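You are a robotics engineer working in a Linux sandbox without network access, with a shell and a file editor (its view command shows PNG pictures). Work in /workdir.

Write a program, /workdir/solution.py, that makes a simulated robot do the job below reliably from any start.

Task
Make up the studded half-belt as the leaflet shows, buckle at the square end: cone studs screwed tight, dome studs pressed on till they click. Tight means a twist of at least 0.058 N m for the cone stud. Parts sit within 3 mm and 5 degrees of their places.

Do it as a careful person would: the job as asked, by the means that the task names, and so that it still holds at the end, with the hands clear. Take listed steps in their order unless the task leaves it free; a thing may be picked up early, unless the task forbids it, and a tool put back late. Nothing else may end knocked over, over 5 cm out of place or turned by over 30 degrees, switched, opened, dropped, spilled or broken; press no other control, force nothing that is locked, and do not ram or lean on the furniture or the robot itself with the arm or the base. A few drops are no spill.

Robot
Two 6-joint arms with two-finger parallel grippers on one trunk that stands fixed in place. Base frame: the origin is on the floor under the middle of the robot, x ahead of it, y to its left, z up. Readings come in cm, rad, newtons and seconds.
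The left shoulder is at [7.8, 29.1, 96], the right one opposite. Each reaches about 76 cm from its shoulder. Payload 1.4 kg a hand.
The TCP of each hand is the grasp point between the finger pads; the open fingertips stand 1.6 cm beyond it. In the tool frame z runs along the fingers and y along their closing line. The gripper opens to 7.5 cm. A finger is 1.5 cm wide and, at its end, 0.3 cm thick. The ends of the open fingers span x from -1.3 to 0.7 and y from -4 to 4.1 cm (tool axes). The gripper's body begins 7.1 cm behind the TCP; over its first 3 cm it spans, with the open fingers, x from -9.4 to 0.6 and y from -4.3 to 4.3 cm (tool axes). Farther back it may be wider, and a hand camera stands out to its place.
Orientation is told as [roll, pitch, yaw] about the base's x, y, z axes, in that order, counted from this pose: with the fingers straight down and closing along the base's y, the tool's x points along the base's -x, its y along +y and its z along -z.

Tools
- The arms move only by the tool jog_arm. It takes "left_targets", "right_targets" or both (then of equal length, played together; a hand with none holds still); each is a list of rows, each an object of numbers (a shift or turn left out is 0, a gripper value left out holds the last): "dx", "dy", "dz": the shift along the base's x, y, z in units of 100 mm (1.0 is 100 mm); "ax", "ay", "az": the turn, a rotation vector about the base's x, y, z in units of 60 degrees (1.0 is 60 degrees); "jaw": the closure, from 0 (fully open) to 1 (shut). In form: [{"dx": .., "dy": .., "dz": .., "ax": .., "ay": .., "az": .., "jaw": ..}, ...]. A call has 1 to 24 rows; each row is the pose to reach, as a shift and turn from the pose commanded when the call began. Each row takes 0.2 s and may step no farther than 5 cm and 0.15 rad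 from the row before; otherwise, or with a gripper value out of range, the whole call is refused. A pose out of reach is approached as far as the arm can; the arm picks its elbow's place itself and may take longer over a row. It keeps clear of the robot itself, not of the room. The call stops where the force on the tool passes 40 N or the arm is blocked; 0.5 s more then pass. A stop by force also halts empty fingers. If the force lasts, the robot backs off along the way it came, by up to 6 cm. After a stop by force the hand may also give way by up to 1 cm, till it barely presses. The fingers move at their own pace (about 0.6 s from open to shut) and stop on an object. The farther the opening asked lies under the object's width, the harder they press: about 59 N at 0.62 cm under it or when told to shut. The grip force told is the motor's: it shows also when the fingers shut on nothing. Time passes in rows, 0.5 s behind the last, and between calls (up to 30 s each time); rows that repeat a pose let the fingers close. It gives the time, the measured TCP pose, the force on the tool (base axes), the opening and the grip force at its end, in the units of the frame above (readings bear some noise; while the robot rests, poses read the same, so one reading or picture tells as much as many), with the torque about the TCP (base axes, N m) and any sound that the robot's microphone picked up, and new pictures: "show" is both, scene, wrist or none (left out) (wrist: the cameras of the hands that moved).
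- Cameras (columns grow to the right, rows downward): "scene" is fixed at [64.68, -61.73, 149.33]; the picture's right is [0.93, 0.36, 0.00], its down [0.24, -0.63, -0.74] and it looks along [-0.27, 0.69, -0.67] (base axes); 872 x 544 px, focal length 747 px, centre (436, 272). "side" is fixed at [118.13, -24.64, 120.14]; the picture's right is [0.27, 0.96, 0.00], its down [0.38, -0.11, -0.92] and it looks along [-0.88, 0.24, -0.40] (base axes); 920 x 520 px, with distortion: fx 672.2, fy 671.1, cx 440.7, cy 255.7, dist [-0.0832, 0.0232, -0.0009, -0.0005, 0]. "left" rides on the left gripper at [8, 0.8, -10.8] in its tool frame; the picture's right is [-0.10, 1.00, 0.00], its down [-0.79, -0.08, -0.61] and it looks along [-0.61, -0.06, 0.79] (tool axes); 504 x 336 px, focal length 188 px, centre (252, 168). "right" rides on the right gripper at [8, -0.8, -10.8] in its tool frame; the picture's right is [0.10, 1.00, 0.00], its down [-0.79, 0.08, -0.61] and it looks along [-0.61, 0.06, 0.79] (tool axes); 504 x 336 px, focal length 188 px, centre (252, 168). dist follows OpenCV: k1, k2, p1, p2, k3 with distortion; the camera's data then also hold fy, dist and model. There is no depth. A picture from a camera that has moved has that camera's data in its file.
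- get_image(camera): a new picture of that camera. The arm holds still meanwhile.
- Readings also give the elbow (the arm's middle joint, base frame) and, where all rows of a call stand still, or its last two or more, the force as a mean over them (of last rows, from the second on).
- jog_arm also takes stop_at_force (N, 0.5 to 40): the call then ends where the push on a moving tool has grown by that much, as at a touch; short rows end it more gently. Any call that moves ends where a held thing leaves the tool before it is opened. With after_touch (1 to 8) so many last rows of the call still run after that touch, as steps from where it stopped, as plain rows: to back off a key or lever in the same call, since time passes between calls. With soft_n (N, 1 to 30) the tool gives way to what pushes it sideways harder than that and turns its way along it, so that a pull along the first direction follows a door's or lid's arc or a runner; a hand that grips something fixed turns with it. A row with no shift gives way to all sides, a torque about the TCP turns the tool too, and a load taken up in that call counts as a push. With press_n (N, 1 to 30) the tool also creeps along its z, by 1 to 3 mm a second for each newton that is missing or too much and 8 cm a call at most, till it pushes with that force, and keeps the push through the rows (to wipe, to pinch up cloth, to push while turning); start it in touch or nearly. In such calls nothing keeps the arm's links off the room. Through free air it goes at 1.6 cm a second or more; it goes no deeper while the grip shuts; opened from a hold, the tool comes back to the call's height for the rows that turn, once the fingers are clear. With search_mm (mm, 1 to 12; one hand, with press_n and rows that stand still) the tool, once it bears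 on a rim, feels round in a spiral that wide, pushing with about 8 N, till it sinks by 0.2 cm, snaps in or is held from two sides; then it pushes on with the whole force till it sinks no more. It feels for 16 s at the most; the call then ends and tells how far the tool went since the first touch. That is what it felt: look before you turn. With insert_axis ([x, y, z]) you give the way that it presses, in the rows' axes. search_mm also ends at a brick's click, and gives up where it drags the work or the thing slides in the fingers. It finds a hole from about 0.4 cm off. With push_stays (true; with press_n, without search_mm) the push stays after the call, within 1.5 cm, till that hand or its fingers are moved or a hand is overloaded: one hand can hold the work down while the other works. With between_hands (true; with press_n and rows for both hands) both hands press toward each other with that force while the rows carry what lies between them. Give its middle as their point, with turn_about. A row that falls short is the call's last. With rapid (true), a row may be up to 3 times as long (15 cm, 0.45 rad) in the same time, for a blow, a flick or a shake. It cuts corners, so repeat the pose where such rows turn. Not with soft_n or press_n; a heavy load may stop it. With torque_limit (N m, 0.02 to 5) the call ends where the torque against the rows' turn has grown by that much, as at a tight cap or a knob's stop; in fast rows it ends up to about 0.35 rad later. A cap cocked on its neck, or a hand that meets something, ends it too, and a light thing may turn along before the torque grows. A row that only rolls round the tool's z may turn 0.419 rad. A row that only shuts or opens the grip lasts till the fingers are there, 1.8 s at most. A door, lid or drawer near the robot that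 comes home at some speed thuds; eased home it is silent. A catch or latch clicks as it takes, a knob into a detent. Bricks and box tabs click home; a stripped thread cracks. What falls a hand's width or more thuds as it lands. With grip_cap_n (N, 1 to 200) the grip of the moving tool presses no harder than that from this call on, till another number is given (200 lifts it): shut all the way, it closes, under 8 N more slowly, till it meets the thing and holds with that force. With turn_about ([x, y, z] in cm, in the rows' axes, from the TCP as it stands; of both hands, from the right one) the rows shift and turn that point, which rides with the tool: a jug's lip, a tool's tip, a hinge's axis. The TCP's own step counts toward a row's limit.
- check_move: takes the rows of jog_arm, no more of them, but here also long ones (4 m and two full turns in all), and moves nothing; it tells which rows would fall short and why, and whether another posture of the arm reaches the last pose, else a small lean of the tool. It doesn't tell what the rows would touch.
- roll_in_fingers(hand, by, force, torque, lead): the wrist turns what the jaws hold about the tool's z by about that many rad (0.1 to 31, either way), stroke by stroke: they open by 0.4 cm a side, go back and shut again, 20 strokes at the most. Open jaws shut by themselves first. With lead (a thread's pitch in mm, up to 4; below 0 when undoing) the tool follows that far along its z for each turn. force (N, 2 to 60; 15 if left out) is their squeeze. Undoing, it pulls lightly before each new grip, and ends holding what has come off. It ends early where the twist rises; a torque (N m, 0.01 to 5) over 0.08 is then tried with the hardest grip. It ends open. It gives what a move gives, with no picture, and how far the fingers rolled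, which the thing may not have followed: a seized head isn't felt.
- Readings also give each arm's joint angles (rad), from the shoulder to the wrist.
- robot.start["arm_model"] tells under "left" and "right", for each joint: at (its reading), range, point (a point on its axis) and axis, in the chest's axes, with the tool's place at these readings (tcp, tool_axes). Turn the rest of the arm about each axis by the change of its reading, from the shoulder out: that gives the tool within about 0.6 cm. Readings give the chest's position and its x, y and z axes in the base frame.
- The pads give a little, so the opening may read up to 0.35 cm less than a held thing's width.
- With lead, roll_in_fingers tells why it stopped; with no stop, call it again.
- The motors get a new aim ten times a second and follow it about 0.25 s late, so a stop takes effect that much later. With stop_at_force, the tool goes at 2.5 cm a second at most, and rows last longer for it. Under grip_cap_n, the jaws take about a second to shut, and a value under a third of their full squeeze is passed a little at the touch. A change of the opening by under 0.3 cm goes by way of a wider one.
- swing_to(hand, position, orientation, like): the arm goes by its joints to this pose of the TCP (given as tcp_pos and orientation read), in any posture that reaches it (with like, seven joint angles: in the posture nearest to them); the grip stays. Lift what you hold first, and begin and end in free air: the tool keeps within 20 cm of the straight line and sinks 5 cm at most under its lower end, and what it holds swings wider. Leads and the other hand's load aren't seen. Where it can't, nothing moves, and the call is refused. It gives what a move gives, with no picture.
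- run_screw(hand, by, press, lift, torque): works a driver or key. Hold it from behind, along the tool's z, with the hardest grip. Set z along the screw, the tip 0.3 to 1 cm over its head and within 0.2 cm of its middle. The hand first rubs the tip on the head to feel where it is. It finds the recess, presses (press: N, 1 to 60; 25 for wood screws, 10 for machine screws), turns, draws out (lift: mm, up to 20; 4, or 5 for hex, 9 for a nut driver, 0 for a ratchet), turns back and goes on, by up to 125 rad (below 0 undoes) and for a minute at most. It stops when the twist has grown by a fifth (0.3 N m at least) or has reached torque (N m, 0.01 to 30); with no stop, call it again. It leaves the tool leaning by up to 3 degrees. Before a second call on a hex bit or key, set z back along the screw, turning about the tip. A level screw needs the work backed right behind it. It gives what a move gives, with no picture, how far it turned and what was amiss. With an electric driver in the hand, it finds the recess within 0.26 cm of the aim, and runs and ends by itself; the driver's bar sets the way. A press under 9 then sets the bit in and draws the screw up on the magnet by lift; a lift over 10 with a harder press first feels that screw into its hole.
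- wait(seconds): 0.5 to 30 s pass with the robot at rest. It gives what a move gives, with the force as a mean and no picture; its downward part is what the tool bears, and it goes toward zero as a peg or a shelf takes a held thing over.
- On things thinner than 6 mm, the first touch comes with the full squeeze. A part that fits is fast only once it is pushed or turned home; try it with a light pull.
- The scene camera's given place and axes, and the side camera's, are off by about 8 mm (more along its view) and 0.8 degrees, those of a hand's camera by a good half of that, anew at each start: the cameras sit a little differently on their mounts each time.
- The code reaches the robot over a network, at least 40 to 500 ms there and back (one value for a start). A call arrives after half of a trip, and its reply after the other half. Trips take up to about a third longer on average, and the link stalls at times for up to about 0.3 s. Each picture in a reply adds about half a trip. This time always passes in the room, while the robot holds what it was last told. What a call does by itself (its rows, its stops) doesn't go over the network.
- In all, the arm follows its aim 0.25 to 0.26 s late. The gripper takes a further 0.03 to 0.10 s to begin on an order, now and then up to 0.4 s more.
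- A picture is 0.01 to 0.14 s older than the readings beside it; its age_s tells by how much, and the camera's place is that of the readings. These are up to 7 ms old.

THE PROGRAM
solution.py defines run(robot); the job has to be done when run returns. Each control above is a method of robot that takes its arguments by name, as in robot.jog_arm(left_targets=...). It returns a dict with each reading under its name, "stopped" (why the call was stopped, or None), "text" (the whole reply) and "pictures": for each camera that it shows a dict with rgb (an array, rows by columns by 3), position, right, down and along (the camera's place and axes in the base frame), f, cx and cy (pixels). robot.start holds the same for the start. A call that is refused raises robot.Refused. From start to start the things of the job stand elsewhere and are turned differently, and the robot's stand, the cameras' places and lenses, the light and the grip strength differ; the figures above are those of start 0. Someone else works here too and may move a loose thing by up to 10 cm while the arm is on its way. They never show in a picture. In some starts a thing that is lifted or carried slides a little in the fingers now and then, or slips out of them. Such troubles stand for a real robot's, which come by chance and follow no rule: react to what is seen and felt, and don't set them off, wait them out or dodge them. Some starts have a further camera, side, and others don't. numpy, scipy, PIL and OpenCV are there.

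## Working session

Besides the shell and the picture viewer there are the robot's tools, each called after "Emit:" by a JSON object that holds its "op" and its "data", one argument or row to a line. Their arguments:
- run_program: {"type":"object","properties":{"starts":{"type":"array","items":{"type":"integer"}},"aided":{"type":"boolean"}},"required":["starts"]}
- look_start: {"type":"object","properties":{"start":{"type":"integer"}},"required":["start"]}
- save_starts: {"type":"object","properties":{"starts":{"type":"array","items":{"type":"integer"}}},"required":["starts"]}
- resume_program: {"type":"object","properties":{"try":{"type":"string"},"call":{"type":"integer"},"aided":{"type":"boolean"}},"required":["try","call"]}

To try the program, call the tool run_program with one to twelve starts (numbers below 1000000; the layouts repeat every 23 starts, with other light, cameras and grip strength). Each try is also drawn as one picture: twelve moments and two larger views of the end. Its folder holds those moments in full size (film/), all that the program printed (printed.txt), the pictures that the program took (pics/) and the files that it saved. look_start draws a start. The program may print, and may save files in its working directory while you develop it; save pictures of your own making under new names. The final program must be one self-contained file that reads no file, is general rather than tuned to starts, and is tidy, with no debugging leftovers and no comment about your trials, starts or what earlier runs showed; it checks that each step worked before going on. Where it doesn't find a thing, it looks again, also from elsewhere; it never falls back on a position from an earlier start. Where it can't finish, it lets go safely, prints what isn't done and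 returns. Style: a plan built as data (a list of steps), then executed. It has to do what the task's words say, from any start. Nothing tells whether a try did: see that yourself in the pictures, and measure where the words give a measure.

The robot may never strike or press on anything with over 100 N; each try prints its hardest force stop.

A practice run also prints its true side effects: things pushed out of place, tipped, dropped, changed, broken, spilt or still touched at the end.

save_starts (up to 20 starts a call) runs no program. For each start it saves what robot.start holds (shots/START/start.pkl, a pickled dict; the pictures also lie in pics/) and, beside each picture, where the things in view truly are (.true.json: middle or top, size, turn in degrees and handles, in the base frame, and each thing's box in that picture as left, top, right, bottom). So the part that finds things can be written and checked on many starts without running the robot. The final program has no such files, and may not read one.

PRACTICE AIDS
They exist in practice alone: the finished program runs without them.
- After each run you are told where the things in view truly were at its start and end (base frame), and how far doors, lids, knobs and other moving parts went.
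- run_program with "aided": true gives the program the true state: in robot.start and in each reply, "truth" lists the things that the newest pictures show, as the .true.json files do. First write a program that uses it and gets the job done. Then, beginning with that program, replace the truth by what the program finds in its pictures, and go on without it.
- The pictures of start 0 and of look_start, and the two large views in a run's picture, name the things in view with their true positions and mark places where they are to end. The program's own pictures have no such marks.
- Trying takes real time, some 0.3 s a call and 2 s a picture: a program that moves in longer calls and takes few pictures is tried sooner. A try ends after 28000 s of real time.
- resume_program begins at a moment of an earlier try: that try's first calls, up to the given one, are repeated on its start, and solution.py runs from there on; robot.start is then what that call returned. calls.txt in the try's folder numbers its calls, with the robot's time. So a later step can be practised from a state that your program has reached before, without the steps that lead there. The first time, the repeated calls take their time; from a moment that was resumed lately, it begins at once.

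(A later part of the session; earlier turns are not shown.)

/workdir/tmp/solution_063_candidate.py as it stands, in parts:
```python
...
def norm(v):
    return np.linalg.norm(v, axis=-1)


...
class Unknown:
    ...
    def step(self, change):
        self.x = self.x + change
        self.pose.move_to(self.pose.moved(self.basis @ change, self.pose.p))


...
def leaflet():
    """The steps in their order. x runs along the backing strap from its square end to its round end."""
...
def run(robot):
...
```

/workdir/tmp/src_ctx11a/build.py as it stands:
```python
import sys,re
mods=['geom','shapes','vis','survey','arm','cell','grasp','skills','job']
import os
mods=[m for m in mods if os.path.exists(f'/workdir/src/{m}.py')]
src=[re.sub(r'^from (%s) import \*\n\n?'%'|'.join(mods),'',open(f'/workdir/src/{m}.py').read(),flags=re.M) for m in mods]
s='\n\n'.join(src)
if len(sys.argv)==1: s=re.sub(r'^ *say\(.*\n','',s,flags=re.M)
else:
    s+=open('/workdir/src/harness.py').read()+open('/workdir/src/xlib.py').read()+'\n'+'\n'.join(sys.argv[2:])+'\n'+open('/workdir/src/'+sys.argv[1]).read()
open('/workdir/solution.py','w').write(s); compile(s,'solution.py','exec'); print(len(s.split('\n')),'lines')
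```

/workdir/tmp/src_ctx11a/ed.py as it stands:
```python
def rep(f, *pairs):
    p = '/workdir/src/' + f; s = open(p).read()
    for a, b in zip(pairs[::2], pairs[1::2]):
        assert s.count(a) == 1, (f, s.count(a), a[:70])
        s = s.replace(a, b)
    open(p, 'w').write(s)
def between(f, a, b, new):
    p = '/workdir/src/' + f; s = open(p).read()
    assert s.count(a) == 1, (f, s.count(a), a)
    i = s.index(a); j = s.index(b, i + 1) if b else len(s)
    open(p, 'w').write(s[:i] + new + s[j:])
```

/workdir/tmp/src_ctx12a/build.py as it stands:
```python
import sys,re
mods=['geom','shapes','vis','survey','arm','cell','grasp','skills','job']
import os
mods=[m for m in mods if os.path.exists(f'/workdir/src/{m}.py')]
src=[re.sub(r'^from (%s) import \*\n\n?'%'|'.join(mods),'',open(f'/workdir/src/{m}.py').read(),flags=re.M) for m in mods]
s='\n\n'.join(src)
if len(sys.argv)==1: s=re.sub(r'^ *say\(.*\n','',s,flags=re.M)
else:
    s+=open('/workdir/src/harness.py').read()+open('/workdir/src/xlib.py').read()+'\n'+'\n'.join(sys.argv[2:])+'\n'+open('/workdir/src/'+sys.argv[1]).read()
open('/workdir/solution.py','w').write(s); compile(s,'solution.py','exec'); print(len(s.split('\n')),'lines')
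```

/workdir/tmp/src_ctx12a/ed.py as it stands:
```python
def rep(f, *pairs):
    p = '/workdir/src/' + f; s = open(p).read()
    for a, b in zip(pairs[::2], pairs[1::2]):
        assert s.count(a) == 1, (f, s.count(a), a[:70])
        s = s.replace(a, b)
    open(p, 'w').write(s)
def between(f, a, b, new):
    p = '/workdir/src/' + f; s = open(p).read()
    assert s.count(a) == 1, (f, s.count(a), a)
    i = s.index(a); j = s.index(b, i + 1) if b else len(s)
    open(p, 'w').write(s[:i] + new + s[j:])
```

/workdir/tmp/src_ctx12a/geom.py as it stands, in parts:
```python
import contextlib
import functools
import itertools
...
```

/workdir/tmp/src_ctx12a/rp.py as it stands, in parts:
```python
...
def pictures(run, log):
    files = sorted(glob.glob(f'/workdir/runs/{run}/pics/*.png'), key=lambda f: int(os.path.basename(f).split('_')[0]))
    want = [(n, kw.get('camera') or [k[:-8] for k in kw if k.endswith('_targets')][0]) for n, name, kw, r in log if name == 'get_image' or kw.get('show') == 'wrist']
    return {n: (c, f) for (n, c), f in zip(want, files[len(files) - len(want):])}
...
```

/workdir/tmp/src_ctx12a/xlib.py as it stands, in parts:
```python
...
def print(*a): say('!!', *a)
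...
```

```bash
cd /workdir/src; python - <<'E'
from ed import *
rep('geom.py', "import contextlib\n", '''"""Makes up the studded half-belt. leaflet() is the plan, and run() carries it out step by step.

Lengths are in cm. Poses are in the work frame: its origin is on the bench under the mat's middle, and its x runs along
the mat. Things and hands are located by fitting the edges of their shapes to the pictures.
"""
import contextlib
''')
E
python build.py; cd ..; rm -rf tmp/src_ctx12a; cp -r src tmp/src_ctx12a; cp solution.py tmp/solution_063_candidate.py; head -8 solution.py
```

```text
1964 lines
"""Makes up the studded half-belt. leaflet() is the plan, and run() carries it out step by step.

Lengths are in cm. Poses are in the work frame: its origin is on the bench under the mat's middle, and its x runs along
the mat. Things and hands are located by fitting the edges of their shapes to the pictures.
"""
import contextlib
import functools
import itertools
```

Emit:
{"op": "run_program", "data": {
  "starts": [1012,1013,1014,1015,1016,1017,1018,1019,1020,1021,1022,1023]
}}

```text
start 1012: the program ran to its end; ended at 1273 s after 541 calls; force stops 0; side effects: none; picture: runs/063_start1012/film.png
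truly, at the start (base frame, cm): buckle tab middle [27.2, 14.7, 75.5], turned -55.0 degrees; ring tab middle [54.1, -11.8, 75.5], turned 133.0 degrees; filler strip middle [65.1, 10.1, 75.5], turned -54.0 degrees; face strap middle [48.0, 25.5, 75.4], turned -46.0 degrees; rosette washer middle [41.2, 5.9, 75.3], turned -41.0 degrees; rosette washer middle [45.5, 2.2, 75.3], turned -41.0 degrees; cone stud middle [34.4, 2.9, 75.0], turned 23.0 degrees; cone stud middle [30.2, 2.1, 75.0], turned -144.0 degrees; cone stud middle [47.4, -5.5, 75.0], turned -79.0 degrees; cone stud middle [39.3, -6.1, 75.0], turned 105.0 degrees; dome stud middle [34.6, 8.2, 74.6], turned 74.0 degrees; dome stud middle [36.3, -2.3, 74.6], turned 8.0 degrees; dome stud middle [40.7, -1.0, 74.6], turned -172.0 degrees; strap rest middle [48.0, 25.5, 74.6], turned -46.0 degrees; strap rest middle [27.3, 14.5, 74.6], turned -55.0 degrees; belt leaflet middle [61.2, 39.9, 87.3], turned -35.0 degrees
truly, at the end (base frame, cm): buckle tab middle [42.1, 18.5, 75.1], turned -45.0 degrees; ring tab middle [57.2, 3.4, 75.1], turned 135.0 degrees; filler strip middle [49.8, 10.7, 75.1], turned -45.0 degrees; face strap middle [49.8, 10.7, 75.6], turned -45.0 degrees; rosette washer middle [41.9, 18.6, 75.9], turned 34.0 degrees; rosette washer middle [57.8, 2.8, 75.9], turned -9.0 degrees; cone stud middle [44.9, 15.7, 76.8], turned 23.0 degrees; cone stud middle [41.9, 18.6, 77.1], turned -145.0 degrees; cone stud middle [57.8, 2.8, 77.1], turned -73.0 degrees; cone stud middle [54.8, 5.8, 76.8], turned 114.0 degrees; dome stud middle [49.8, 10.7, 76.4], turned 89.0 degrees; dome stud middle [47.4, 13.1, 76.4], turned 23.0 degrees; dome stud middle [52.3, 8.3, 76.4], turned -157.0 degrees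; brown box lid flap middle [18.2, 37.6, 74.1], turned to 0.0 degrees (shut 90.0, open 0.0); brown box left lid wing middle [19.8, 50.6, 74.1], turned to 0.0 degrees (shut 90.0, open 0.0); brown box lid middle [12.3, 43.5, 74.1], turned to 0.0 degrees (shut 90.0, open 0.0)
truly, parts that move: brown box lid flap turns from 90 (shut) to 0 (open) degrees: 0 at the start, 0 to 0 on the way, 0 at the end; brown box left lid wing turns from 90 (shut) to 0 (open) degrees: 0 at the start, 0 to 0 on the way, 0 at the end; brown box lid turns from 90 (shut) to 0 (open) degrees: 0 at the start, 0 to 0 on the way, 0 at the end
The half-belt is made up.

start 1013: the program ran to its end; ended at 1692 s after 662 calls; force stops 0; side effects: none; picture: runs/063_start1013/film.png
truly, at the start (base frame, cm): buckle tab middle [37.5, -5.1, 75.5], turned -38.0 degrees; ring tab middle [61.8, -25.7, 75.5], turned 142.0 degrees; filler strip middle [72.0, -3.5, 75.5], turned -46.0 degrees; face strap middle [56.8, 10.6, 75.4], turned -50.0 degrees; rosette washer middle [48.7, -9.4, 75.3], turned -41.0 degrees; rosette washer middle [52.9, -13.1, 75.3], turned -41.0 degrees; cone stud middle [38.3, -14.6, 75.0], turned -115.0 degrees; cone stud middle [50.9, -19.7, 75.0], turned -10.0 degrees; cone stud middle [41.2, -16.3, 75.0], turned -32.0 degrees; cone stud middle [49.8, -24.5, 75.0], turned -126.0 degrees; dome stud middle [43.1, -0.7, 74.6], turned 170.0 degrees; dome stud middle [46.8, -16.5, 74.6], turned -19.0 degrees; dome stud middle [55.9, -18.7, 74.6], turned 132.0 degrees; strap rest middle [37.6, -5.2, 74.6], turned -38.0 degrees; washer rest middle [50.8, -11.2, 74.6], turned -41.0 degrees; brown box lid flap middle [25.3, 23.5, 74.1], turned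 to 0.0 degrees (shut 90.0, open 0.0)
truly, at the end (base frame, cm): buckle tab middle [50.0, 3.3, 75.1], turned -44.0 degrees; ring tab middle [65.3, -11.7, 75.1], turned 136.0 degrees; filler strip middle [57.9, -4.4, 75.1], turned -45.0 degrees; face strap middle [57.9, -4.4, 75.6], turned -44.0 degrees; rosette washer middle [49.8, 3.4, 75.9], turned 34.0 degrees; rosette washer middle [65.9, -12.3, 75.9], turned 91.0 degrees; cone stud middle [49.8, 3.4, 77.1], turned -98.0 degrees; cone stud middle [65.9, -12.2, 77.1], turned -19.0 degrees; cone stud middle [52.8, 0.5, 76.8], turned -45.0 degrees; cone stud middle [62.8, -9.3, 76.8], turned -142.0 degrees; dome stud middle [57.8, -4.4, 76.4], turned 156.0 degrees; dome stud middle [55.4, -2.1, 76.4], turned -2.0 degrees; dome stud middle [60.3, -6.8, 76.4], turned 147.0 degrees; brown box left lid wing middle [26.9, 36.5, 74.1], turned to 0.0 degrees (shut 90.0, open 0.0); brown box left back ear middle [21.1, 43.6, 74.1], turned to 0.0 degrees (shut 90.0, open 0.0); brown box lid middle [19.4, 29.4, 74.1], turned to 0.0 degrees (shut 90.0, open 0.0)
truly, parts that move: brown box lid flap turns from 90 (shut) to 0 (open) degrees: 0 at the start, 0 to 0 on the way, 0 at the end; brown box left lid wing turns from 90 (shut) to 0 (open) degrees: 0 at the start, 0 to 0 on the way, 0 at the end; brown box left back ear turns from 90 (shut) to 0 (open) degrees: 0 at the start, 0 to 0 on the way, 0 at the end; brown box lid turns from 90 (shut) to 0 (open) degrees: 0 at the start, 0 to 0 on the way, 0 at the end
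Trouble: the face strap slipped out of the fingers
Trouble: the face strap is not where it should be
Trouble: the face strap is not where it should be
The half-belt is made up.

start 1014: the program ran to its end; ended at 1547 s after 539 calls; force stops 0; side effects: none; picture: runs/063_start1014/film.png
truly, at the start (base frame, cm): buckle tab middle [31.3, 5.2, 75.5], turned -34.0 degrees; ring tab middle [59.4, -22.2, 75.5], turned 130.0 degrees; filler strip middle [69.6, -2.5, 75.5], turned -38.0 degrees; face strap middle [55.2, 12.7, 75.4], turned -45.0 degrees; rosette washer middle [44.6, -4.2, 75.3], turned -44.0 degrees; rosette washer middle [48.7, -8.1, 75.3], turned -44.0 degrees; cone stud middle [38.8, -11.1, 75.0], turned -4.0 degrees; cone stud middle [37.3, -4.1, 75.0], turned -139.0 degrees; cone stud middle [52.1, -18.3, 75.0], turned -64.0 degrees; cone stud middle [51.9, -25.9, 75.0], turned -160.0 degrees; dome stud middle [42.5, -8.8, 74.6], turned -50.0 degrees; dome stud middle [44.7, -12.9, 74.6], turned 115.0 degrees; dome stud middle [50.0, -14.9, 74.6], turned -77.0 degrees; strap rest middle [31.4, 5.2, 74.6], turned -34.0 degrees; washer rest middle [46.7, -6.1, 74.6], turned -44.0 degrees; brown box lid flap middle [21.8, 27.0, 74.1], turned to 0.0 degrees (shut 90.0, open 0.0)
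truly, at the end (base frame, cm): buckle tab middle [45.8, 6.7, 75.1], turned -43.0 degrees; ring tab middle [61.5, -7.9, 75.1], turned 137.0 degrees; filler strip middle [53.9, -0.9, 75.1], turned -42.0 degrees; face strap middle [53.8, -0.9, 75.6], turned -43.0 degrees; rosette washer middle [45.6, 6.7, 75.9], turned 137.0 degrees; rosette washer middle [62.1, -8.4, 75.9], turned -96.0 degrees; cone stud middle [59.0, -5.6, 76.8], turned -9.0 degrees; cone stud middle [48.7, 3.9, 76.8], turned -155.0 degrees; cone stud middle [62.1, -8.4, 77.1], turned -65.0 degrees; cone stud middle [45.6, 6.7, 77.1], turned -158.0 degrees; dome stud middle [53.8, -0.8, 76.4], turned -44.0 degrees; dome stud middle [51.3, 1.5, 76.4], turned 117.0 degrees; dome stud middle [56.3, -3.1, 76.4], turned -60.0 degrees; brown box left lid wing middle [23.4, 40.0, 74.1], turned to 0.0 degrees (shut 90.0, open 0.0); brown box left back ear middle [17.6, 47.2, 74.1], turned to 0.0 degrees (shut 90.0, open 0.0); brown box lid middle [15.9, 32.9, 74.1], turned to 0.0 degrees (shut 90.0, open 0.0)
truly, parts that move: brown box lid flap turns from 90 (shut) to 0 (open) degrees: 0 at the start, 0 to 0 on the way, 0 at the end; brown box left lid wing turns from 90 (shut) to 0 (open) degrees: 0 at the start, 0 to 0 on the way, 0 at the end; brown box left back ear turns from 90 (shut) to 0 (open) degrees: 0 at the start, 0 to 0 on the way, 0 at the end; brown box lid turns from 90 (shut) to 0 (open) degrees: 0 at the start, 0 to 0 on the way, 0 at the end
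Trouble: the cone stud is not where it should be
The half-belt is made up.

start 1015: the program ran to its end; ended at 1563 s after 577 calls; force stops 0; side effects: none; picture: runs/063_start1015/film.png
truly, at the start (base frame, cm): buckle tab middle [36.9, 17.9, 75.5], turned -91.0 degrees; ring tab middle [41.2, -22.5, 75.5], turned 90.0 degrees; filler strip middle [64.5, -15.9, 75.5], turned -87.0 degrees; face strap middle [62.9, 10.6, 75.4], turned -93.0 degrees; rosette washer middle [43.5, -2.9, 75.3], turned -96.0 degrees; rosette washer middle [42.9, -8.4, 75.3], turned -96.0 degrees; cone stud middle [37.6, 4.1, 75.0], turned -137.0 degrees; cone stud middle [33.9, -12.2, 75.0], turned 58.0 degrees; cone stud middle [35.6, -15.6, 75.0], turned -58.0 degrees; cone stud middle [34.1, 1.6, 75.0], turned 23.0 degrees; dome stud middle [41.7, 6.4, 74.6], turned 159.0 degrees; dome stud middle [38.6, -6.2, 74.6], turned -92.0 degrees; dome stud middle [42.3, -14.3, 74.6], turned -112.0 degrees; washer rest middle [43.2, -5.7, 74.6], turned -96.0 degrees; strap rest middle [36.9, 17.8, 74.6], turned -91.0 degrees; strap rest middle [41.2, -22.4, 74.6], turned -90.0 degrees
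truly, at the end (base frame, cm): buckle tab middle [51.1, 7.4, 75.1], turned -88.0 degrees; ring tab middle [51.9, -13.9, 75.1], turned 92.0 degrees; filler strip middle [51.5, -3.5, 75.1], turned -88.0 degrees; face strap middle [51.4, -3.6, 75.6], turned -88.0 degrees; rosette washer middle [51.1, 7.6, 75.9], turned 137.0 degrees; rosette washer middle [51.9, -14.8, 75.9], turned -44.0 degrees; cone stud middle [51.2, 3.4, 76.8], turned -150.0 degrees; cone stud middle [51.8, -10.6, 76.8], turned 40.0 degrees; cone stud middle [51.9, -14.8, 77.1], turned -85.0 degrees; cone stud middle [51.1, 7.6, 77.1], turned 19.0 degrees; dome stud middle [51.4, -0.2, 76.4], turned 144.0 degrees; dome stud middle [51.5, -3.6, 76.4], turned -105.0 degrees; dome stud middle [51.6, -7.0, 76.4], turned -110.0 degrees; brown box right lid wing middle [39.2, 46.8, 74.1], turned to 0.0 degrees (shut 90.0, open 0.0); brown box right back ear middle [38.2, 55.9, 74.1], turned to 0.0 degrees (shut 90.0, open 0.0); brown box lid flap middle [49.5, 38.7, 74.1], turned to 0.0 degrees (shut 90.0, open 0.0)
truly, parts that move: brown box right lid wing turns from 90 (shut) to 0 (open) degrees: 0 at the start, 0 to 0 on the way, 0 at the end; brown box right back ear turns from 90 (shut) to 0 (open) degrees: 0 at the start, 0 to 0 on the way, 0 at the end; brown box lid flap turns from 90 (shut) to 0 (open) degrees: 0 at the start, 0 to 0 on the way, 0 at the end
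Trouble: the buckle tab slipped out of the fingers
The half-belt is made up.

start 1016: the program ran to its end; ended at 1287 s after 504 calls; force stops 0; side effects: none; picture: runs/063_start1016/film.png
truly, at the start (base frame, cm): buckle tab middle [27.6, 15.6, 75.5], turned -35.0 degrees; ring tab middle [51.6, -14.1, 75.5], turned 134.0 degrees; filler strip middle [70.5, 6.7, 75.5], turned -15.0 degrees; face strap middle [55.4, 22.2, 75.4], turned -44.0 degrees; rosette washer middle [41.6, 5.3, 75.3], turned -45.0 degrees; rosette washer middle [45.6, 1.4, 75.3], turned -45.0 degrees; cone stud middle [30.8, 6.5, 75.0], turned -51.0 degrees; cone stud middle [34.3, 1.1, 75.0], turned 77.0 degrees; cone stud middle [52.3, -6.5, 75.0], turned -70.0 degrees; cone stud middle [38.8, 2.6, 75.0], turned -58.0 degrees; dome stud middle [35.9, 4.8, 74.6], turned 60.0 degrees; dome stud middle [39.6, -1.9, 74.6], turned -10.0 degrees; dome stud middle [50.0, -2.6, 74.6], turned 18.0 degrees; strap rest middle [27.8, 15.5, 74.6], turned -35.0 degrees; washer rest middle [43.6, 3.3, 74.6], turned -45.0 degrees; strap rest middle [51.5, -14.0, 74.6], turned -46.0 degrees
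truly, at the end (base frame, cm): buckle tab middle [41.9, 17.8, 75.1], turned -48.0 degrees; ring tab middle [56.3, 2.0, 75.1], turned 132.0 degrees; filler strip middle [49.2, 9.7, 75.1], turned -48.0 degrees; face strap middle [49.3, 9.7, 75.6], turned -48.0 degrees; rosette washer middle [41.8, 17.9, 75.9], turned -12.0 degrees; rosette washer middle [56.8, 1.3, 75.9], turned -111.0 degrees; cone stud middle [44.6, 14.8, 76.8], turned -49.0 degrees; cone stud middle [41.8, 17.9, 77.1], turned 83.0 degrees; cone stud middle [56.8, 1.3, 77.1], turned -83.0 degrees; cone stud middle [54.0, 4.5, 76.8], turned -73.0 degrees; dome stud middle [49.3, 9.6, 76.4], turned 72.0 degrees; dome stud middle [47.0, 12.2, 76.4], turned 18.0 degrees; dome stud middle [51.6, 7.1, 76.4], turned 30.0 degrees; brown box lid flap middle [18.2, 37.6, 74.1], turned to 0.0 degrees (shut 90.0, open 0.0); brown box left lid wing middle [19.8, 50.6, 74.1], turned to 0.0 degrees (shut 90.0, open 0.0); brown box lid middle [12.3, 43.5, 74.1], turned to 0.0 degrees (shut 90.0, open 0.0)
truly, parts that move: brown box lid flap turns from 90 (shut) to 0 (open) degrees: 0 at the start, 0 to 0 on the way, 0 at the end; brown box left lid wing turns from 90 (shut) to 0 (open) degrees: 0 at the start, 0 to 0 on the way, 0 at the end; brown box lid turns from 90 (shut) to 0 (open) degrees: 0 at the start, 0 to 0 on the way, 0 at the end
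The half-belt is made up.

start 1017: the program ran to its end; ended at 1320 s after 513 calls; force stops 0; side effects: none; picture: runs/063_start1017/film.png
truly, at the start (base frame, cm): buckle tab middle [34.8, 14.2, 75.5], turned -96.0 degrees; ring tab middle [40.7, -22.4, 75.5], turned 96.0 degrees; filler strip middle [65.9, -21.7, 75.5], turned -75.0 degrees; face strap middle [62.3, 9.2, 75.4], turned -96.0 degrees; rosette washer middle [43.2, -0.7, 75.3], turned -90.0 degrees; rosette washer middle [43.2, -6.3, 75.3], turned -90.0 degrees; cone stud middle [36.5, -0.1, 75.0], turned -96.0 degrees; cone stud middle [32.4, 4.2, 75.0], turned 3.0 degrees; cone stud middle [35.4, -3.5, 75.0], turned -76.0 degrees; cone stud middle [34.2, -17.3, 75.0], turned 6.0 degrees; dome stud middle [43.0, 8.4, 74.6], turned 14.0 degrees; dome stud middle [37.7, 4.2, 74.6], turned 31.0 degrees; dome stud middle [43.5, -12.1, 74.6], turned -38.0 degrees; strap rest middle [34.8, 14.0, 74.6], turned -96.0 degrees; strap rest middle [40.7, -22.3, 74.6], turned -84.0 degrees; washer rest middle [43.2, -3.5, 74.6], turned -90.0 degrees
truly, at the end (base frame, cm): buckle tab middle [51.2, 7.3, 75.1], turned -88.0 degrees; ring tab middle [51.7, -14.1, 75.1], turned 92.0 degrees; filler strip middle [51.4, -3.7, 75.1], turned 92.0 degrees; face strap middle [51.4, -3.7, 75.6], turned -88.0 degrees; rosette washer middle [51.1, 7.5, 75.9], turned -87.0 degrees; rosette washer middle [51.8, -14.9, 75.9], turned -48.0 degrees; cone stud middle [51.2, 3.3, 76.8], turned -95.0 degrees; cone stud middle [51.1, 7.5, 77.1], turned 5.0 degrees; cone stud middle [51.6, -10.7, 76.8], turned -105.0 degrees; cone stud middle [51.8, -14.9, 77.1], turned -24.0 degrees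; dome stud middle [51.4, -3.7, 76.4], turned 1.0 degrees; dome stud middle [51.3, -0.3, 76.4], turned 33.0 degrees; dome stud middle [51.5, -7.1, 76.4], turned -36.0 degrees; brown box right lid wing middle [39.2, 46.8, 74.1], turned to 0.0 degrees (shut 90.0, open 0.0); brown box right back ear middle [38.2, 55.9, 74.1], turned to 0.0 degrees (shut 90.0, open 0.0); brown box lid flap middle [49.5, 38.7, 74.1], turned to 0.0 degrees (shut 90.0, open 0.0)
truly, parts that move: brown box right lid wing turns from 90 (shut) to 0 (open) degrees: 0 at the start, 0 to 0 on the way, 0 at the end; brown box right back ear turns from 90 (shut) to 0 (open) degrees: 0 at the start, 0 to 0 on the way, 0 at the end; brown box lid flap turns from 90 (shut) to 0 (open) degrees: 0 at the start, 0 to 0 on the way, 0 at the end
The half-belt is made up.

start 1018: the program ran to its end; ended at 1530 s after 590 calls; force stops 0; side effects: none; picture: runs/063_start1018/film.png
truly, at the start (base frame, cm): buckle tab middle [28.5, 9.5, 75.5], turned -25.0 degrees; ring tab middle [56.5, -16.8, 75.5], turned 140.0 degrees; filler strip middle [72.7, 0.8, 75.5], turned -57.0 degrees; face strap middle [52.7, 20.7, 75.4], turned -45.0 degrees; rosette washer middle [48.1, -0.9, 75.3], turned -47.0 degrees; rosette washer middle [52.0, -5.0, 75.3], turned -47.0 degrees; cone stud middle [36.1, 3.5, 75.0], turned -51.0 degrees; cone stud middle [41.5, 2.0, 75.0], turned -37.0 degrees; cone stud middle [38.3, -4.7, 75.0], turned 61.0 degrees; cone stud middle [46.2, -12.5, 75.0], turned 15.0 degrees; dome stud middle [44.8, 3.3, 74.6], turned 152.0 degrees; dome stud middle [43.9, -4.1, 74.6], turned -51.0 degrees; dome stud middle [41.6, -8.3, 74.6], turned -50.0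 degrees; strap rest middle [28.6, 9.4, 74.6], turned -25.0 degrees; backing strap middle [52.7, 6.0, 75.6], turned -45.0 degrees; strap rest middle [52.7, 20.7, 74.6], turned -45.0 degrees
truly, at the end (base frame, cm): buckle tab middle [45.1, 14.5, 75.1], turned -43.0 degrees; ring tab middle [60.9, -0.1, 75.1], turned 138.0 degrees; filler strip middle [53.2, 7.0, 75.1], turned -42.0 degrees; face strap middle [53.2, 7.0, 75.6], turned -42.0 degrees; rosette washer middle [44.9, 14.5, 75.9], turned 46.0 degrees; rosette washer middle [61.4, -0.5, 75.9], turned -134.0 degrees; cone stud middle [48.0, 11.7, 76.8], turned -51.0 degrees; cone stud middle [58.3, 2.3, 76.8], turned -29.0 degrees; cone stud middle [44.9, 14.6, 77.1], turned 81.0 degrees; cone stud middle [61.4, -0.6, 77.1], turned 6.0 degrees; dome stud middle [55.7, 4.7, 76.4], turned 155.0 degrees; dome stud middle [53.2, 7.0, 76.4], turned -34.0 degrees; dome stud middle [50.7, 9.3, 76.4], turned -33.0 degrees; brown box lid flap middle [21.8, 34.1, 74.1], turned to 0.0 degrees (shut 90.0, open 0.0); brown box left lid wing middle [23.4, 47.1, 74.1], turned to 0.0 degrees (shut 90.0, open 0.0); brown box lid middle [15.9, 40.0, 74.1], turned to 0.0 degrees (shut 90.0, open 0.0)
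truly, parts that move: brown box lid flap turns from 90 (shut) to 0 (open) degrees: 0 at the start, 0 to 0 on the way, 0 at the end; brown box left lid wing turns from 90 (shut) to 0 (open) degrees: 0 at the start, 0 to 0 on the way, 0 at the end; brown box lid turns from 90 (shut) to 0 (open) degrees: 0 at the start, 0 to 0 on the way, 0 at the end
The half-belt is made up.

start 1019: the program ran to its end; ended at 1347 s after 546 calls; force stops 0; side effects: none; picture: runs/063_start1019/film.png
truly, at the start (base frame, cm): buckle tab middle [31.7, 8.3, 75.5], turned -69.0 degrees; ring tab middle [52.9, -11.6, 75.5], turned 137.0 degrees; filler strip middle [72.1, 5.2, 75.5], turned -53.0 degrees; face strap middle [57.5, 19.1, 75.4], turned -44.0 degrees; rosette washer middle [43.2, 3.8, 75.3], turned -48.0 degrees; rosette washer middle [47.0, -0.4, 75.3], turned -48.0 degrees; cone stud middle [36.9, -2.0, 75.0], turned 119.0 degrees; cone stud middle [39.2, -6.7, 75.0], turned -61.0 degrees; cone stud middle [44.0, -9.2, 75.0], turned -165.0 degrees; cone stud middle [51.7, -21.6, 75.0], turned -141.0 degrees; dome stud middle [40.7, 0.0, 74.6], turned -73.0 degrees; dome stud middle [43.0, -5.1, 74.6], turned -47.0 degrees; dome stud middle [59.9, -10.3, 74.6], turned -127.0 degrees; strap rest middle [31.8, 8.2, 74.6], turned -69.0 degrees; washer rest middle [45.1, 1.7, 74.6], turned -48.0 degrees; strap rest middle [52.8, -11.6, 74.6], turned -43.0 degrees
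truly, at the end (base frame, cm): buckle tab middle [45.2, 14.8, 75.1], turned -43.0 degrees; ring tab middle [60.9, 0.1, 75.1], turned 137.0 degrees; filler strip middle [53.3, 7.2, 75.1], turned -43.0 degrees; face strap middle [53.3, 7.2, 75.6], turned -43.0 degrees; rosette washer middle [45.1, 14.8, 75.9], turned -23.0 degrees; rosette washer middle [61.5, -0.4, 75.9], turned 145.0 degrees; cone stud middle [48.2, 12.0, 76.8], turned 121.0 degrees; cone stud middle [58.4, 2.4, 76.8], turned -60.0 degrees; cone stud middle [61.5, -0.5, 77.1], turned 171.0 degrees; cone stud middle [45.1, 14.8, 77.1], turned -127.0 degrees; dome stud middle [53.3, 7.2, 76.4], turned -56.0 degrees; dome stud middle [50.8, 9.5, 76.4], turned -30.0 degrees; dome stud middle [55.8, 4.9, 76.4], turned -110.0 degrees; brown box lid flap middle [21.8, 34.1, 74.1], turned to 0.0 degrees (shut 90.0, open 0.0); brown box left lid wing middle [23.3, 47.1, 74.1], turned to 0.0 degrees (shut 90.0, open 0.0); brown box lid middle [15.9, 40.0, 74.1], turned to 0.0 degrees (shut 90.0, open 0.0)
truly, parts that move: brown box lid flap turns from 90 (shut) to 0 (open) degrees: 0 at the start, 0 to 0 on the way, 0 at the end; brown box left lid wing turns from 90 (shut) to 0 (open) degrees: 0 at the start, 0 to 0 on the way, 0 at the end; brown box lid turns from 90 (shut) to 0 (open) degrees: 0 at the start, 0 to 0 on the way, 0 at the end
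The half-belt is made up.

start 1020: the program ran to its end; ended at 1332 s after 523 calls; force stops 0; side effects: none; picture: runs/063_start1020/film.png
truly, at the start (base frame, cm): buckle tab middle [23.0, 11.9, 75.5], turned -39.0 degrees; ring tab middle [46.0, -13.6, 75.5], turned 132.0 degrees; filler strip middle [66.2, 3.0, 75.5], turned -67.0 degrees; face strap middle [47.7, 20.9, 75.4], turned -40.0 degrees; rosette washer middle [37.4, 1.2, 75.3], turned -34.0 degrees; rosette washer middle [42.1, -1.9, 75.3], turned -34.0 degrees; cone stud middle [26.4, 1.9, 75.0], turned 57.0 degrees; cone stud middle [29.4, -0.2, 75.0], turned -15.0 degrees; cone stud middle [37.0, -4.5, 75.0], turned -83.0 degrees; cone stud middle [38.4, -14.1, 75.0], turned -154.0 degrees; dome stud middle [32.4, -3.6, 74.6], turned -74.0 degrees; dome stud middle [33.6, 6.5, 74.6], turned 29.0 degrees; dome stud middle [36.0, -8.6, 74.6], turned -29.0 degrees; strap rest middle [23.1, 11.8, 74.6], turned -39.0 degrees; washer rest middle [39.8, -0.4, 74.6], turned -34.0 degrees; strap rest middle [46.0, -13.5, 74.6], turned -48.0 degrees
truly, at the end (base frame, cm): buckle tab middle [38.2, 14.1, 75.1], turned -47.0 degrees; ring tab middle [52.9, -1.6, 75.1], turned 133.0 degrees; filler strip middle [45.8, 6.0, 75.1], turned -47.0 degrees; face strap middle [45.7, 6.0, 75.6], turned -47.0 degrees; rosette washer middle [38.1, 14.2, 75.9], turned -37.0 degrees; rosette washer middle [53.4, -2.2, 75.9], turned 167.0 degrees; cone stud middle [38.1, 14.2, 77.1], turned 64.0 degrees; cone stud middle [41.0, 11.1, 76.8], turned -7.0 degrees; cone stud middle [53.4, -2.2, 77.1], turned -108.0 degrees; cone stud middle [50.5, 0.9, 76.8], turned -139.0 degrees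; dome stud middle [45.7, 6.0, 76.4], turned -100.0 degrees; dome stud middle [48.1, 3.5, 76.4], turned 42.0 degrees; dome stud middle [43.4, 8.5, 76.4], turned -1.0 degrees; brown box lid flap middle [14.7, 34.1, 74.1], turned to 0.0 degrees (shut 90.0, open 0.0); brown box left lid wing middle [16.3, 47.1, 74.1], turned to 0.0 degrees (shut 90.0, open 0.0); brown box lid middle [8.8, 40.0, 74.1], turned to 0.0 degrees (shut 90.0, open 0.0)
truly, parts that move: brown box left lid wing turns from 90 (shut) to 0 (open) degrees: 0 at the start, 0 to 0 on the way, 0 at the end; brown box lid flap turns from 90 (shut) to 0 (open) degrees: 0 at the start, 0 to 0 on the way, 0 at the end; brown box lid turns from 90 (shut) to 0 (open) degrees: 0 at the start, 0 to 0 on the way, 0 at the end
Trouble: the dome stud is not where it should be
The half-belt is made up.

start 1021: the program ran to its end; ended at 1387 s after 531 calls; force stops 0; side effects: none; picture: runs/063_start1021/film.png
truly, at the start (base frame, cm): buckle tab middle [28.2, 4.1, 75.5], turned -38.0 degrees; ring tab middle [53.7, -21.8, 75.5], turned 133.0 degrees; filler strip middle [65.1, 0.5, 75.5], turned -41.0 degrees; face strap middle [50.6, 15.6, 75.4], turned -39.0 degrees; rosette washer middle [45.3, -5.7, 75.3], turned -45.0 degrees; rosette washer middle [49.3, -9.7, 75.3], turned -45.0 degrees; cone stud middle [35.8, -0.2, 75.0], turned 135.0 degrees; cone stud middle [40.9, -9.7, 75.0], turned -85.0 degrees; cone stud middle [33.7, -6.7, 75.0], turned -26.0 degrees; cone stud middle [46.1, -17.8, 75.0], turned 77.0 degrees; dome stud middle [39.1, 1.0, 74.6], turned 128.0 degrees; dome stud middle [39.2, -4.2, 74.6], turned -34.0 degrees; dome stud middle [40.4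, -15.0, 74.6], turned -67.0 degrees; strap rest middle [28.3, 4.0, 74.6], turned -38.0 degrees; washer rest middle [47.3, -7.7, 74.6], turned -45.0 degrees; brown box lid flap middle [21.8, 27.0, 74.1], turned to 0.0 degrees (shut 90.0, open 0.0)
truly, at the end (base frame, cm): buckle tab middle [45.4, 7.2, 75.1], turned -43.0 degrees; ring tab middle [61.1, -7.4, 75.1], turned 137.0 degrees; filler strip middle [53.5, -0.3, 75.1], turned -43.0 degrees; face strap middle [53.4, -0.3, 75.6], turned -43.0 degrees; rosette washer middle [45.2, 7.3, 75.9], turned -93.0 degrees; rosette washer middle [61.7, -7.9, 75.9], turned 3.0 degrees; cone stud middle [48.3, 4.5, 76.8], turned 137.0 degrees; cone stud middle [58.6, -5.0, 76.8], turned -102.0 degrees; cone stud middle [45.2, 7.3, 77.1], turned -27.0 degrees; cone stud middle [61.7, -7.9, 77.1], turned 75.0 degrees; dome stud middle [53.5, -0.3, 76.4], turned 114.0 degrees; dome stud middle [55.9, -2.6, 76.4], turned -32.0 degrees; dome stud middle [51.0, 2.0, 76.4], turned -48.0 degrees; brown box left lid wing middle [23.4, 40.0, 74.1], turned to 0.0 degrees (shut 90.0, open 0.0); brown box left back ear middle [17.6, 47.2, 74.1], turned to 0.0 degrees (shut 90.0, open 0.0); brown box lid middle [15.9, 32.9, 74.1], turned to 0.0 degrees (shut 90.0, open 0.0)
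truly, parts that move: brown box lid flap turns from 90 (shut) to 0 (open) degrees: 0 at the start, 0 to 0 on the way, 0 at the end; brown box left lid wing turns from 90 (shut) to 0 (open) degrees: 0 at the start, 0 to 0 on the way, 0 at the end; brown box left back ear turns from 90 (shut) to 0 (open) degrees: 0 at the start, 0 to 0 on the way, 0 at the end; brown box lid turns from 90 (shut) to 0 (open) degrees: 0 at the start, 0 to 0 on the way, 0 at the end
Trouble: the ring tab slipped out of the fingers
The half-belt is made up.

start 1022: the program ran to its end; ended at 1295 s after 544 calls; force stops 0; side effects: none; picture: runs/063_start1022/film.png
truly, at the start (base frame, cm): buckle tab middle [21.8, 8.8, 75.5], turned -51.0 degrees; ring tab middle [50.2, -13.8, 75.5], turned 145.0 degrees; filler strip middle [65.5, 1.8, 75.5], turned -68.0 degrees; face strap middle [47.9, 20.4, 75.4], turned -37.0 degrees; rosette washer middle [38.1, 1.8, 75.3], turned -45.0 degrees; rosette washer middle [42.1, -2.2, 75.3], turned -45.0 degrees; cone stud middle [33.8, 5.0, 75.0], turned 158.0 degrees; cone stud middle [41.3, -7.6, 75.0], turned -65.0 degrees; cone stud middle [39.4, -12.5, 75.0], turned 46.0 degrees; cone stud middle [34.3, -8.9, 75.0], turned -144.0 degrees; dome stud middle [29.4, -4.0, 74.6], turned 105.0 degrees; dome stud middle [35.4, -5.4, 74.6], turned -43.0 degrees; dome stud middle [46.3, -4.9, 74.6], turned 80.0 degrees; strap rest middle [21.9, 8.7, 74.6], turned -51.0 degrees; washer rest middle [40.1, -0.2, 74.6], turned -45.0 degrees; backing strap middle [45.6, 6.0, 75.6], turned -45.0 degrees
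truly, at the end (base frame, cm): buckle tab middle [38.9, 13.4, 75.1], turned -44.0 degrees; ring tab middle [54.4, -1.4, 75.1], turned 136.0 degrees; filler strip middle [46.9, 5.9, 75.1], turned -44.0 degrees; face strap middle [46.9, 5.9, 75.6], turned -44.0 degrees; rosette washer middle [38.8, 13.6, 75.9], turned -13.0 degrees; rosette washer middle [55.0, -1.9, 75.9], turned -165.0 degrees; cone stud middle [41.9, 10.7, 76.8], turned 157.0 degrees; cone stud middle [55.0, -1.9, 77.1], turned -71.0 degrees; cone stud middle [52.0, 1.0, 76.8], turned 40.0 degrees; cone stud middle [38.9, 13.6, 77.1], turned -153.0 degrees; dome stud middle [44.5, 8.2, 76.4], turned 121.0 degrees; dome stud middle [46.9, 5.8, 76.4], turned -27.0 degrees; dome stud middle [49.4, 3.5, 76.4], turned 81.0 degrees; brown box left lid wing middle [16.3, 47.1, 74.1], turned to 0.0 degrees (shut 90.0, open 0.0); brown box lid flap middle [14.7, 34.1, 74.1], turned to 0.0 degrees (shut 90.0, open 0.0); brown box lid middle [8.8, 40.0, 74.1], turned to 0.0 degrees (shut 90.0, open 0.0)
truly, parts that move: brown box left lid wing turns from 90 (shut) to 0 (open) degrees: 0 at the start, 0 to 0 on the way, 0 at the end; brown box lid flap turns from 90 (shut) to 0 (open) degrees: 0 at the start, 0 to 0 on the way, 0 at the end; brown box lid turns from 90 (shut) to 0 (open) degrees: 0 at the start, 0 to 0 on the way, 0 at the end
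The half-belt is made up.

start 1023: the program ran to its end; ended at 1257 s after 558 calls; force stops 0; side effects: none; picture: runs/063_start1023/film.png
truly, at the start (base frame, cm): buckle tab middle [28.1, 13.7, 75.5], turned -63.0 degrees; ring tab middle [56.1, -15.8, 75.5], turned 136.0 degrees; filler strip middle [66.6, 6.5, 75.5], turned -53.0 degrees; face strap middle [50.8, 23.4, 75.4], turned -42.0 degrees; rosette washer middle [45.4, 1.5, 75.3], turned -42.0 degrees; rosette washer middle [49.6, -2.2, 75.3], turned -42.0 degrees; cone stud middle [34.3, 2.0, 75.0], turned 112.0 degrees; cone stud middle [38.5, -3.1, 75.0], turned -84.0 degrees; cone stud middle [44.2, -11.8, 75.0], turned -113.0 degrees; cone stud middle [41.2, -8.2, 75.0], turned -11.0 degrees; dome stud middle [35.7, 8.0, 74.6], turned -61.0 degrees; dome stud middle [41.0, 0.5, 74.6], turned -36.0 degrees; dome stud middle [43.6, -3.8, 74.6], turned -39.0 degrees; washer rest middle [47.5, -0.3, 74.6], turned -42.0 degrees; strap rest middle [28.1, 13.6, 74.6], turned -63.0 degrees; strap rest middle [56.0, -15.7, 74.6], turned -44.0 degrees
truly, at the end (base frame, cm): buckle tab middle [45.5, 13.7, 75.1], turned -43.0 degrees; ring tab middle [61.2, -0.8, 75.1], turned 137.0 degrees; filler strip middle [53.6, 6.2, 75.1], turned -43.0 degrees; face strap middle [53.5, 6.2, 75.6], turned -43.0 degrees; rosette washer middle [45.3, 13.8, 75.9], turned 59.0 degrees; rosette washer middle [61.8, -1.4, 75.9], turned -16.0 degrees; cone stud middle [48.4, 11.0, 76.8], turned 115.0 degrees; cone stud middle [45.4, 13.8, 77.1], turned -70.0 degrees; cone stud middle [61.8, -1.4, 77.1], turned -123.0 degrees; cone stud middle [58.7, 1.5, 76.8], turned -5.0 degrees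; dome stud middle [51.1, 8.5, 76.4], turned -57.0 degrees; dome stud middle [53.6, 6.2, 76.4], turned -16.0 degrees; dome stud middle [56.0, 3.9, 76.4], turned -20.0 degrees; brown box lid flap middle [21.8, 34.1, 74.1], turned to 0.0 degrees (shut 90.0, open 0.0); brown box left lid wing middle [23.4, 47.1, 74.1], turned to 0.0 degrees (shut 90.0, open 0.0); brown box lid middle [15.9, 40.0, 74.1], turned to 0.0 degrees (shut 90.0, open 0.0)
truly, parts that move: brown box lid flap turns from 90 (shut) to 0 (open) degrees: 0 at the start, 0 to 0 on the way, 0 at the end; brown box left lid wing turns from 90 (shut) to 0 (open) degrees: 0 at the start, 0 to 0 on the way, 0 at the end; brown box lid turns from 90 (shut) to 0 (open) degrees: 0 at the start, 0 to 0 on the way, 0 at the end
The half-belt is made up.
```

```bash
cd /workdir; cmp solution.py tmp/solution_063_candidate.py && echo same-as-candidate; cmp solution.py runs/063_start1013/solution.py && echo same-as-run; ls runs/063_start1013; grep -nE "say\(|truth|open\(|pickle|/workdir" solution.py
python - <<'E'
import numpy as np
# face middle, face turn, other turns (buckle, ring, filler), filler middle, round parts: from the run's report
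D={1012:((49.8,10.7),-45,(-45,135,-45),(49.8,10.7),[(41.9,18.6),(57.8,2.8),(44.9,15.7),(41.9,18.6),(57.8,2.8),(54.8,5.8),(49.8,10.7),(47.4,13.1),(52.3,8.3)],(42.1,18.5),(57.2,3.4)),
1013:((57.9,-4.4),-44,(-44,136,-45),(57.9,-4.4),[(49.8,3.4),(65.9,-12.3),(49.8,3.4),(65.9,-12.2),(52.8,.5),(62.8,-9.3),(57.8,-4.4),(55.4,-2.1),(60.3,-6.8)],(50.0,3.3),(65.3,-11.7)),
1014:((53.8,-.9),-43,(-43,137,-42),(53.9,-.9),[(45.6,6.7),(62.1,-8.4),(59,-5.6),(48.7,3.9),(62.1,-8.4),(45.6,6.7),(53.8,-.8),(51.3,1.5),(56.3,-3.1)],(45.8,6.7),(61.5,-7.9)),
1015:((51.4,-3.6),-88,(-88,92,-88),(51.5,-3.5),[(51.1,7.6),(51.9,-14.8),(51.2,3.4),(51.8,-10.6),(51.9,-14.8),(51.1,7.6),(51.4,-.2),(51.5,-3.6),(51.6,-7)],(51.1,7.4),(51.9,-13.9)),
1016:((49.3,9.7),-48,(-48,132,-48),(49.2,9.7),[(41.8,17.9),(56.8,1.3),(44.6,14.8),(41.8,17.9),(56.8,1.3),(54,4.5),(49.3,9.6),(47,12.2),(51.6,7.1)],(41.9,17.8),(56.3,2.0)),
1017:((51.4,-3.7),-88,(-88,92,92),(51.4,-3.7),[(51.1,7.5),(51.8,-14.9),(51.2,3.3),(51.1,7.5),(51.6,-10.7),(51.8,-14.9),(51.4,-3.7),(51.3,-.3),(51.5,-7.1)],(51.2,7.3),(51.7,-14.1)),
1018:((53.2,7),-42,(-43,138,-42),(53.2,7),[(44.9,14.5),(61.4,-.5),(48,11.7),(58.3,2.3),(44.9,14.6),(61.4,-.6),(55.7,4.7),(53.2,7),(50.7,9.3)],(45.1,14.5),(60.9,-.1)),
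1019:((53.3,7.2),-43,(-43,137,-43),(53.3,7.2),[(45.1,14.8),(61.5,-.4),(48.2,12),(58.4,2.4),(61.5,-.5),(45.1,14.8),(53.3,7.2),(50.8,9.5),(55.8,4.9)],(45.2,14.8),(60.9,.1)),
1020:((45.7,6),-47,(-47,133,-47),(45.8,6),[(38.1,14.2),(53.4,-2.2),(38.1,14.2),(41,11.1),(53.4,-2.2),(50.5,.9),(45.7,6),(48.1,3.5),(43.4,8.5)],(38.2,14.1),(52.9,-1.6)),
1021:((53.4,-.3),-43,(-43,137,-43),(53.5,-.3),[(45.2,7.3),(61.7,-7.9),(48.3,4.5),(58.6,-5),(45.2,7.3),(61.7,-7.9),(53.5,-.3),(55.9,-2.6),(51,2)],(45.4,7.2),(61.1,-7.4)),
1022:((46.9,5.9),-44,(-44,136,-44),(46.9,5.9),[(38.8,13.6),(55,-1.9),(41.9,10.7),(55,-1.9),(52,1),(38.9,13.6),(44.5,8.2),(46.9,5.8),(49.4,3.5)],(38.9,13.4),(54.4,-1.4)),
1023:((53.5,6.2),-43,(-43,137,-43),(53.6,6.2),[(45.3,13.8),(61.8,-1.4),(48.4,11),(45.4,13.8),(61.8,-1.4),(58.7,1.5),(51.1,8.5),(53.6,6.2),(56,3.9)],(45.5,13.7),(61.2,-.8))}
P=np.array([-11.2,-7,-3.4,0,3.4,7,11.2])
for s,(f,a,ts,fi,r,bu,ri) in D.items():
    r=np.array(r); c=r[2:].mean(0); u=np.linalg.svd(r[2:]-c)[2][0]; u*=np.sign(u@(np.array(ri)-c)); R=np.array([u,[-u[1],u[0]]]); ang=np.degrees(np.arctan2(u[1],u[0]))
    L=(r-c)@R.T; e=np.hypot(np.abs(L[:,:1]-P).min(1),L[:,1])
    print(s,'round parts %.1f mm'%(10*e.max()),'face %.1f filler %.1f'%(10*np.linalg.norm(f-c),10*np.linalg.norm(fi-c)),'buckle',(R@(bu-c)).round(2),'ring',(R@(ri-c)).round(2),'turn %.1f deg'%max(abs((t-ang+90)%180-90) for t in (a,*ts)))
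E
```

```text
same-as-candidate
same-as-run
calls.txt
film
film.png
pics
printed.txt
solution.py
1012 round parts 0.5 mm face 0.5 filler 0.5 buckle [-10.98   0.06] ring [10.37  0.  ] turn 0.2 deg
1013 round parts 0.9 mm face 0.7 filler 0.7 buckle [-10.99   0.08] ring [10.44 -0.02] turn 0.8 deg
1014 round parts 0.5 mm face 0.8 filler 1.0 buckle [-11.01   0.12] ring [10.43 -0.03] turn 0.5 deg
1015 round parts 0.4 mm face 1.0 filler 1.0 buckle [-1.101e+01  1.000e-02] ring [10.31  0.02] turn 0.1 deg
1016 round parts 0.6 mm face 0.7 filler 1.2 buckle [-11.02   0.  ] ring [10.35  0.07] turn 0.2 deg
1017 round parts 0.5 mm face 0.1 filler 0.1 buckle [-11.     0.12] ring [10.4  -0.03] turn 0.3 deg
1018 round parts 0.8 mm face 0.3 filler 0.3 buckle [-11.02   0.06] ring [10.49  0.  ] turn 0.6 deg
1019 round parts 0.6 mm face 0.1 filler 0.1 buckle [-11.12   0.03] ring [1.039e+01 1.000e-02] turn 0.1 deg
1020 round parts 0.4 mm face 0.4 filler 0.6 buckle [-1.107e+01  1.000e-02] ring [10.44  0.05] turn 0.0 deg
1021 round parts 0.6 mm face 0.6 filler 0.5 buckle [-11.     0.04] ring [10.44 -0.05] turn 0.3 deg
1022 round parts 0.7 mm face 0.7 filler 0.7 buckle [-11.04  -0.13] ring [10.4  -0.05] turn 0.1 deg
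1023 round parts 0.7 mm face 0.7 filler 0.3 buckle [-1.101e+01  1.000e-02] ring [10.36  0.04] turn 0.2 deg
```

View /workdir/runs/063_start1013/film.png

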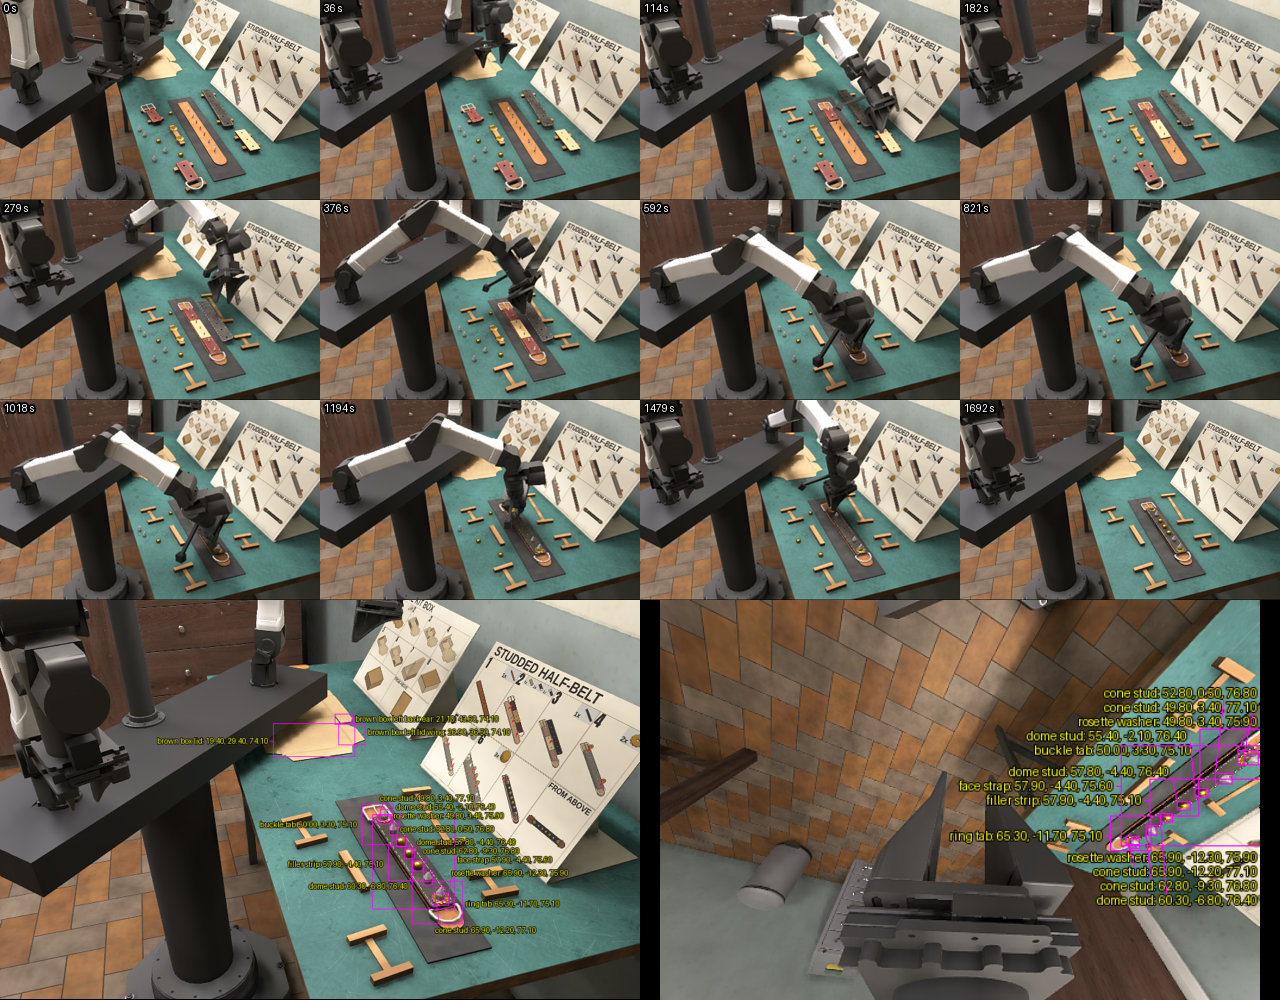

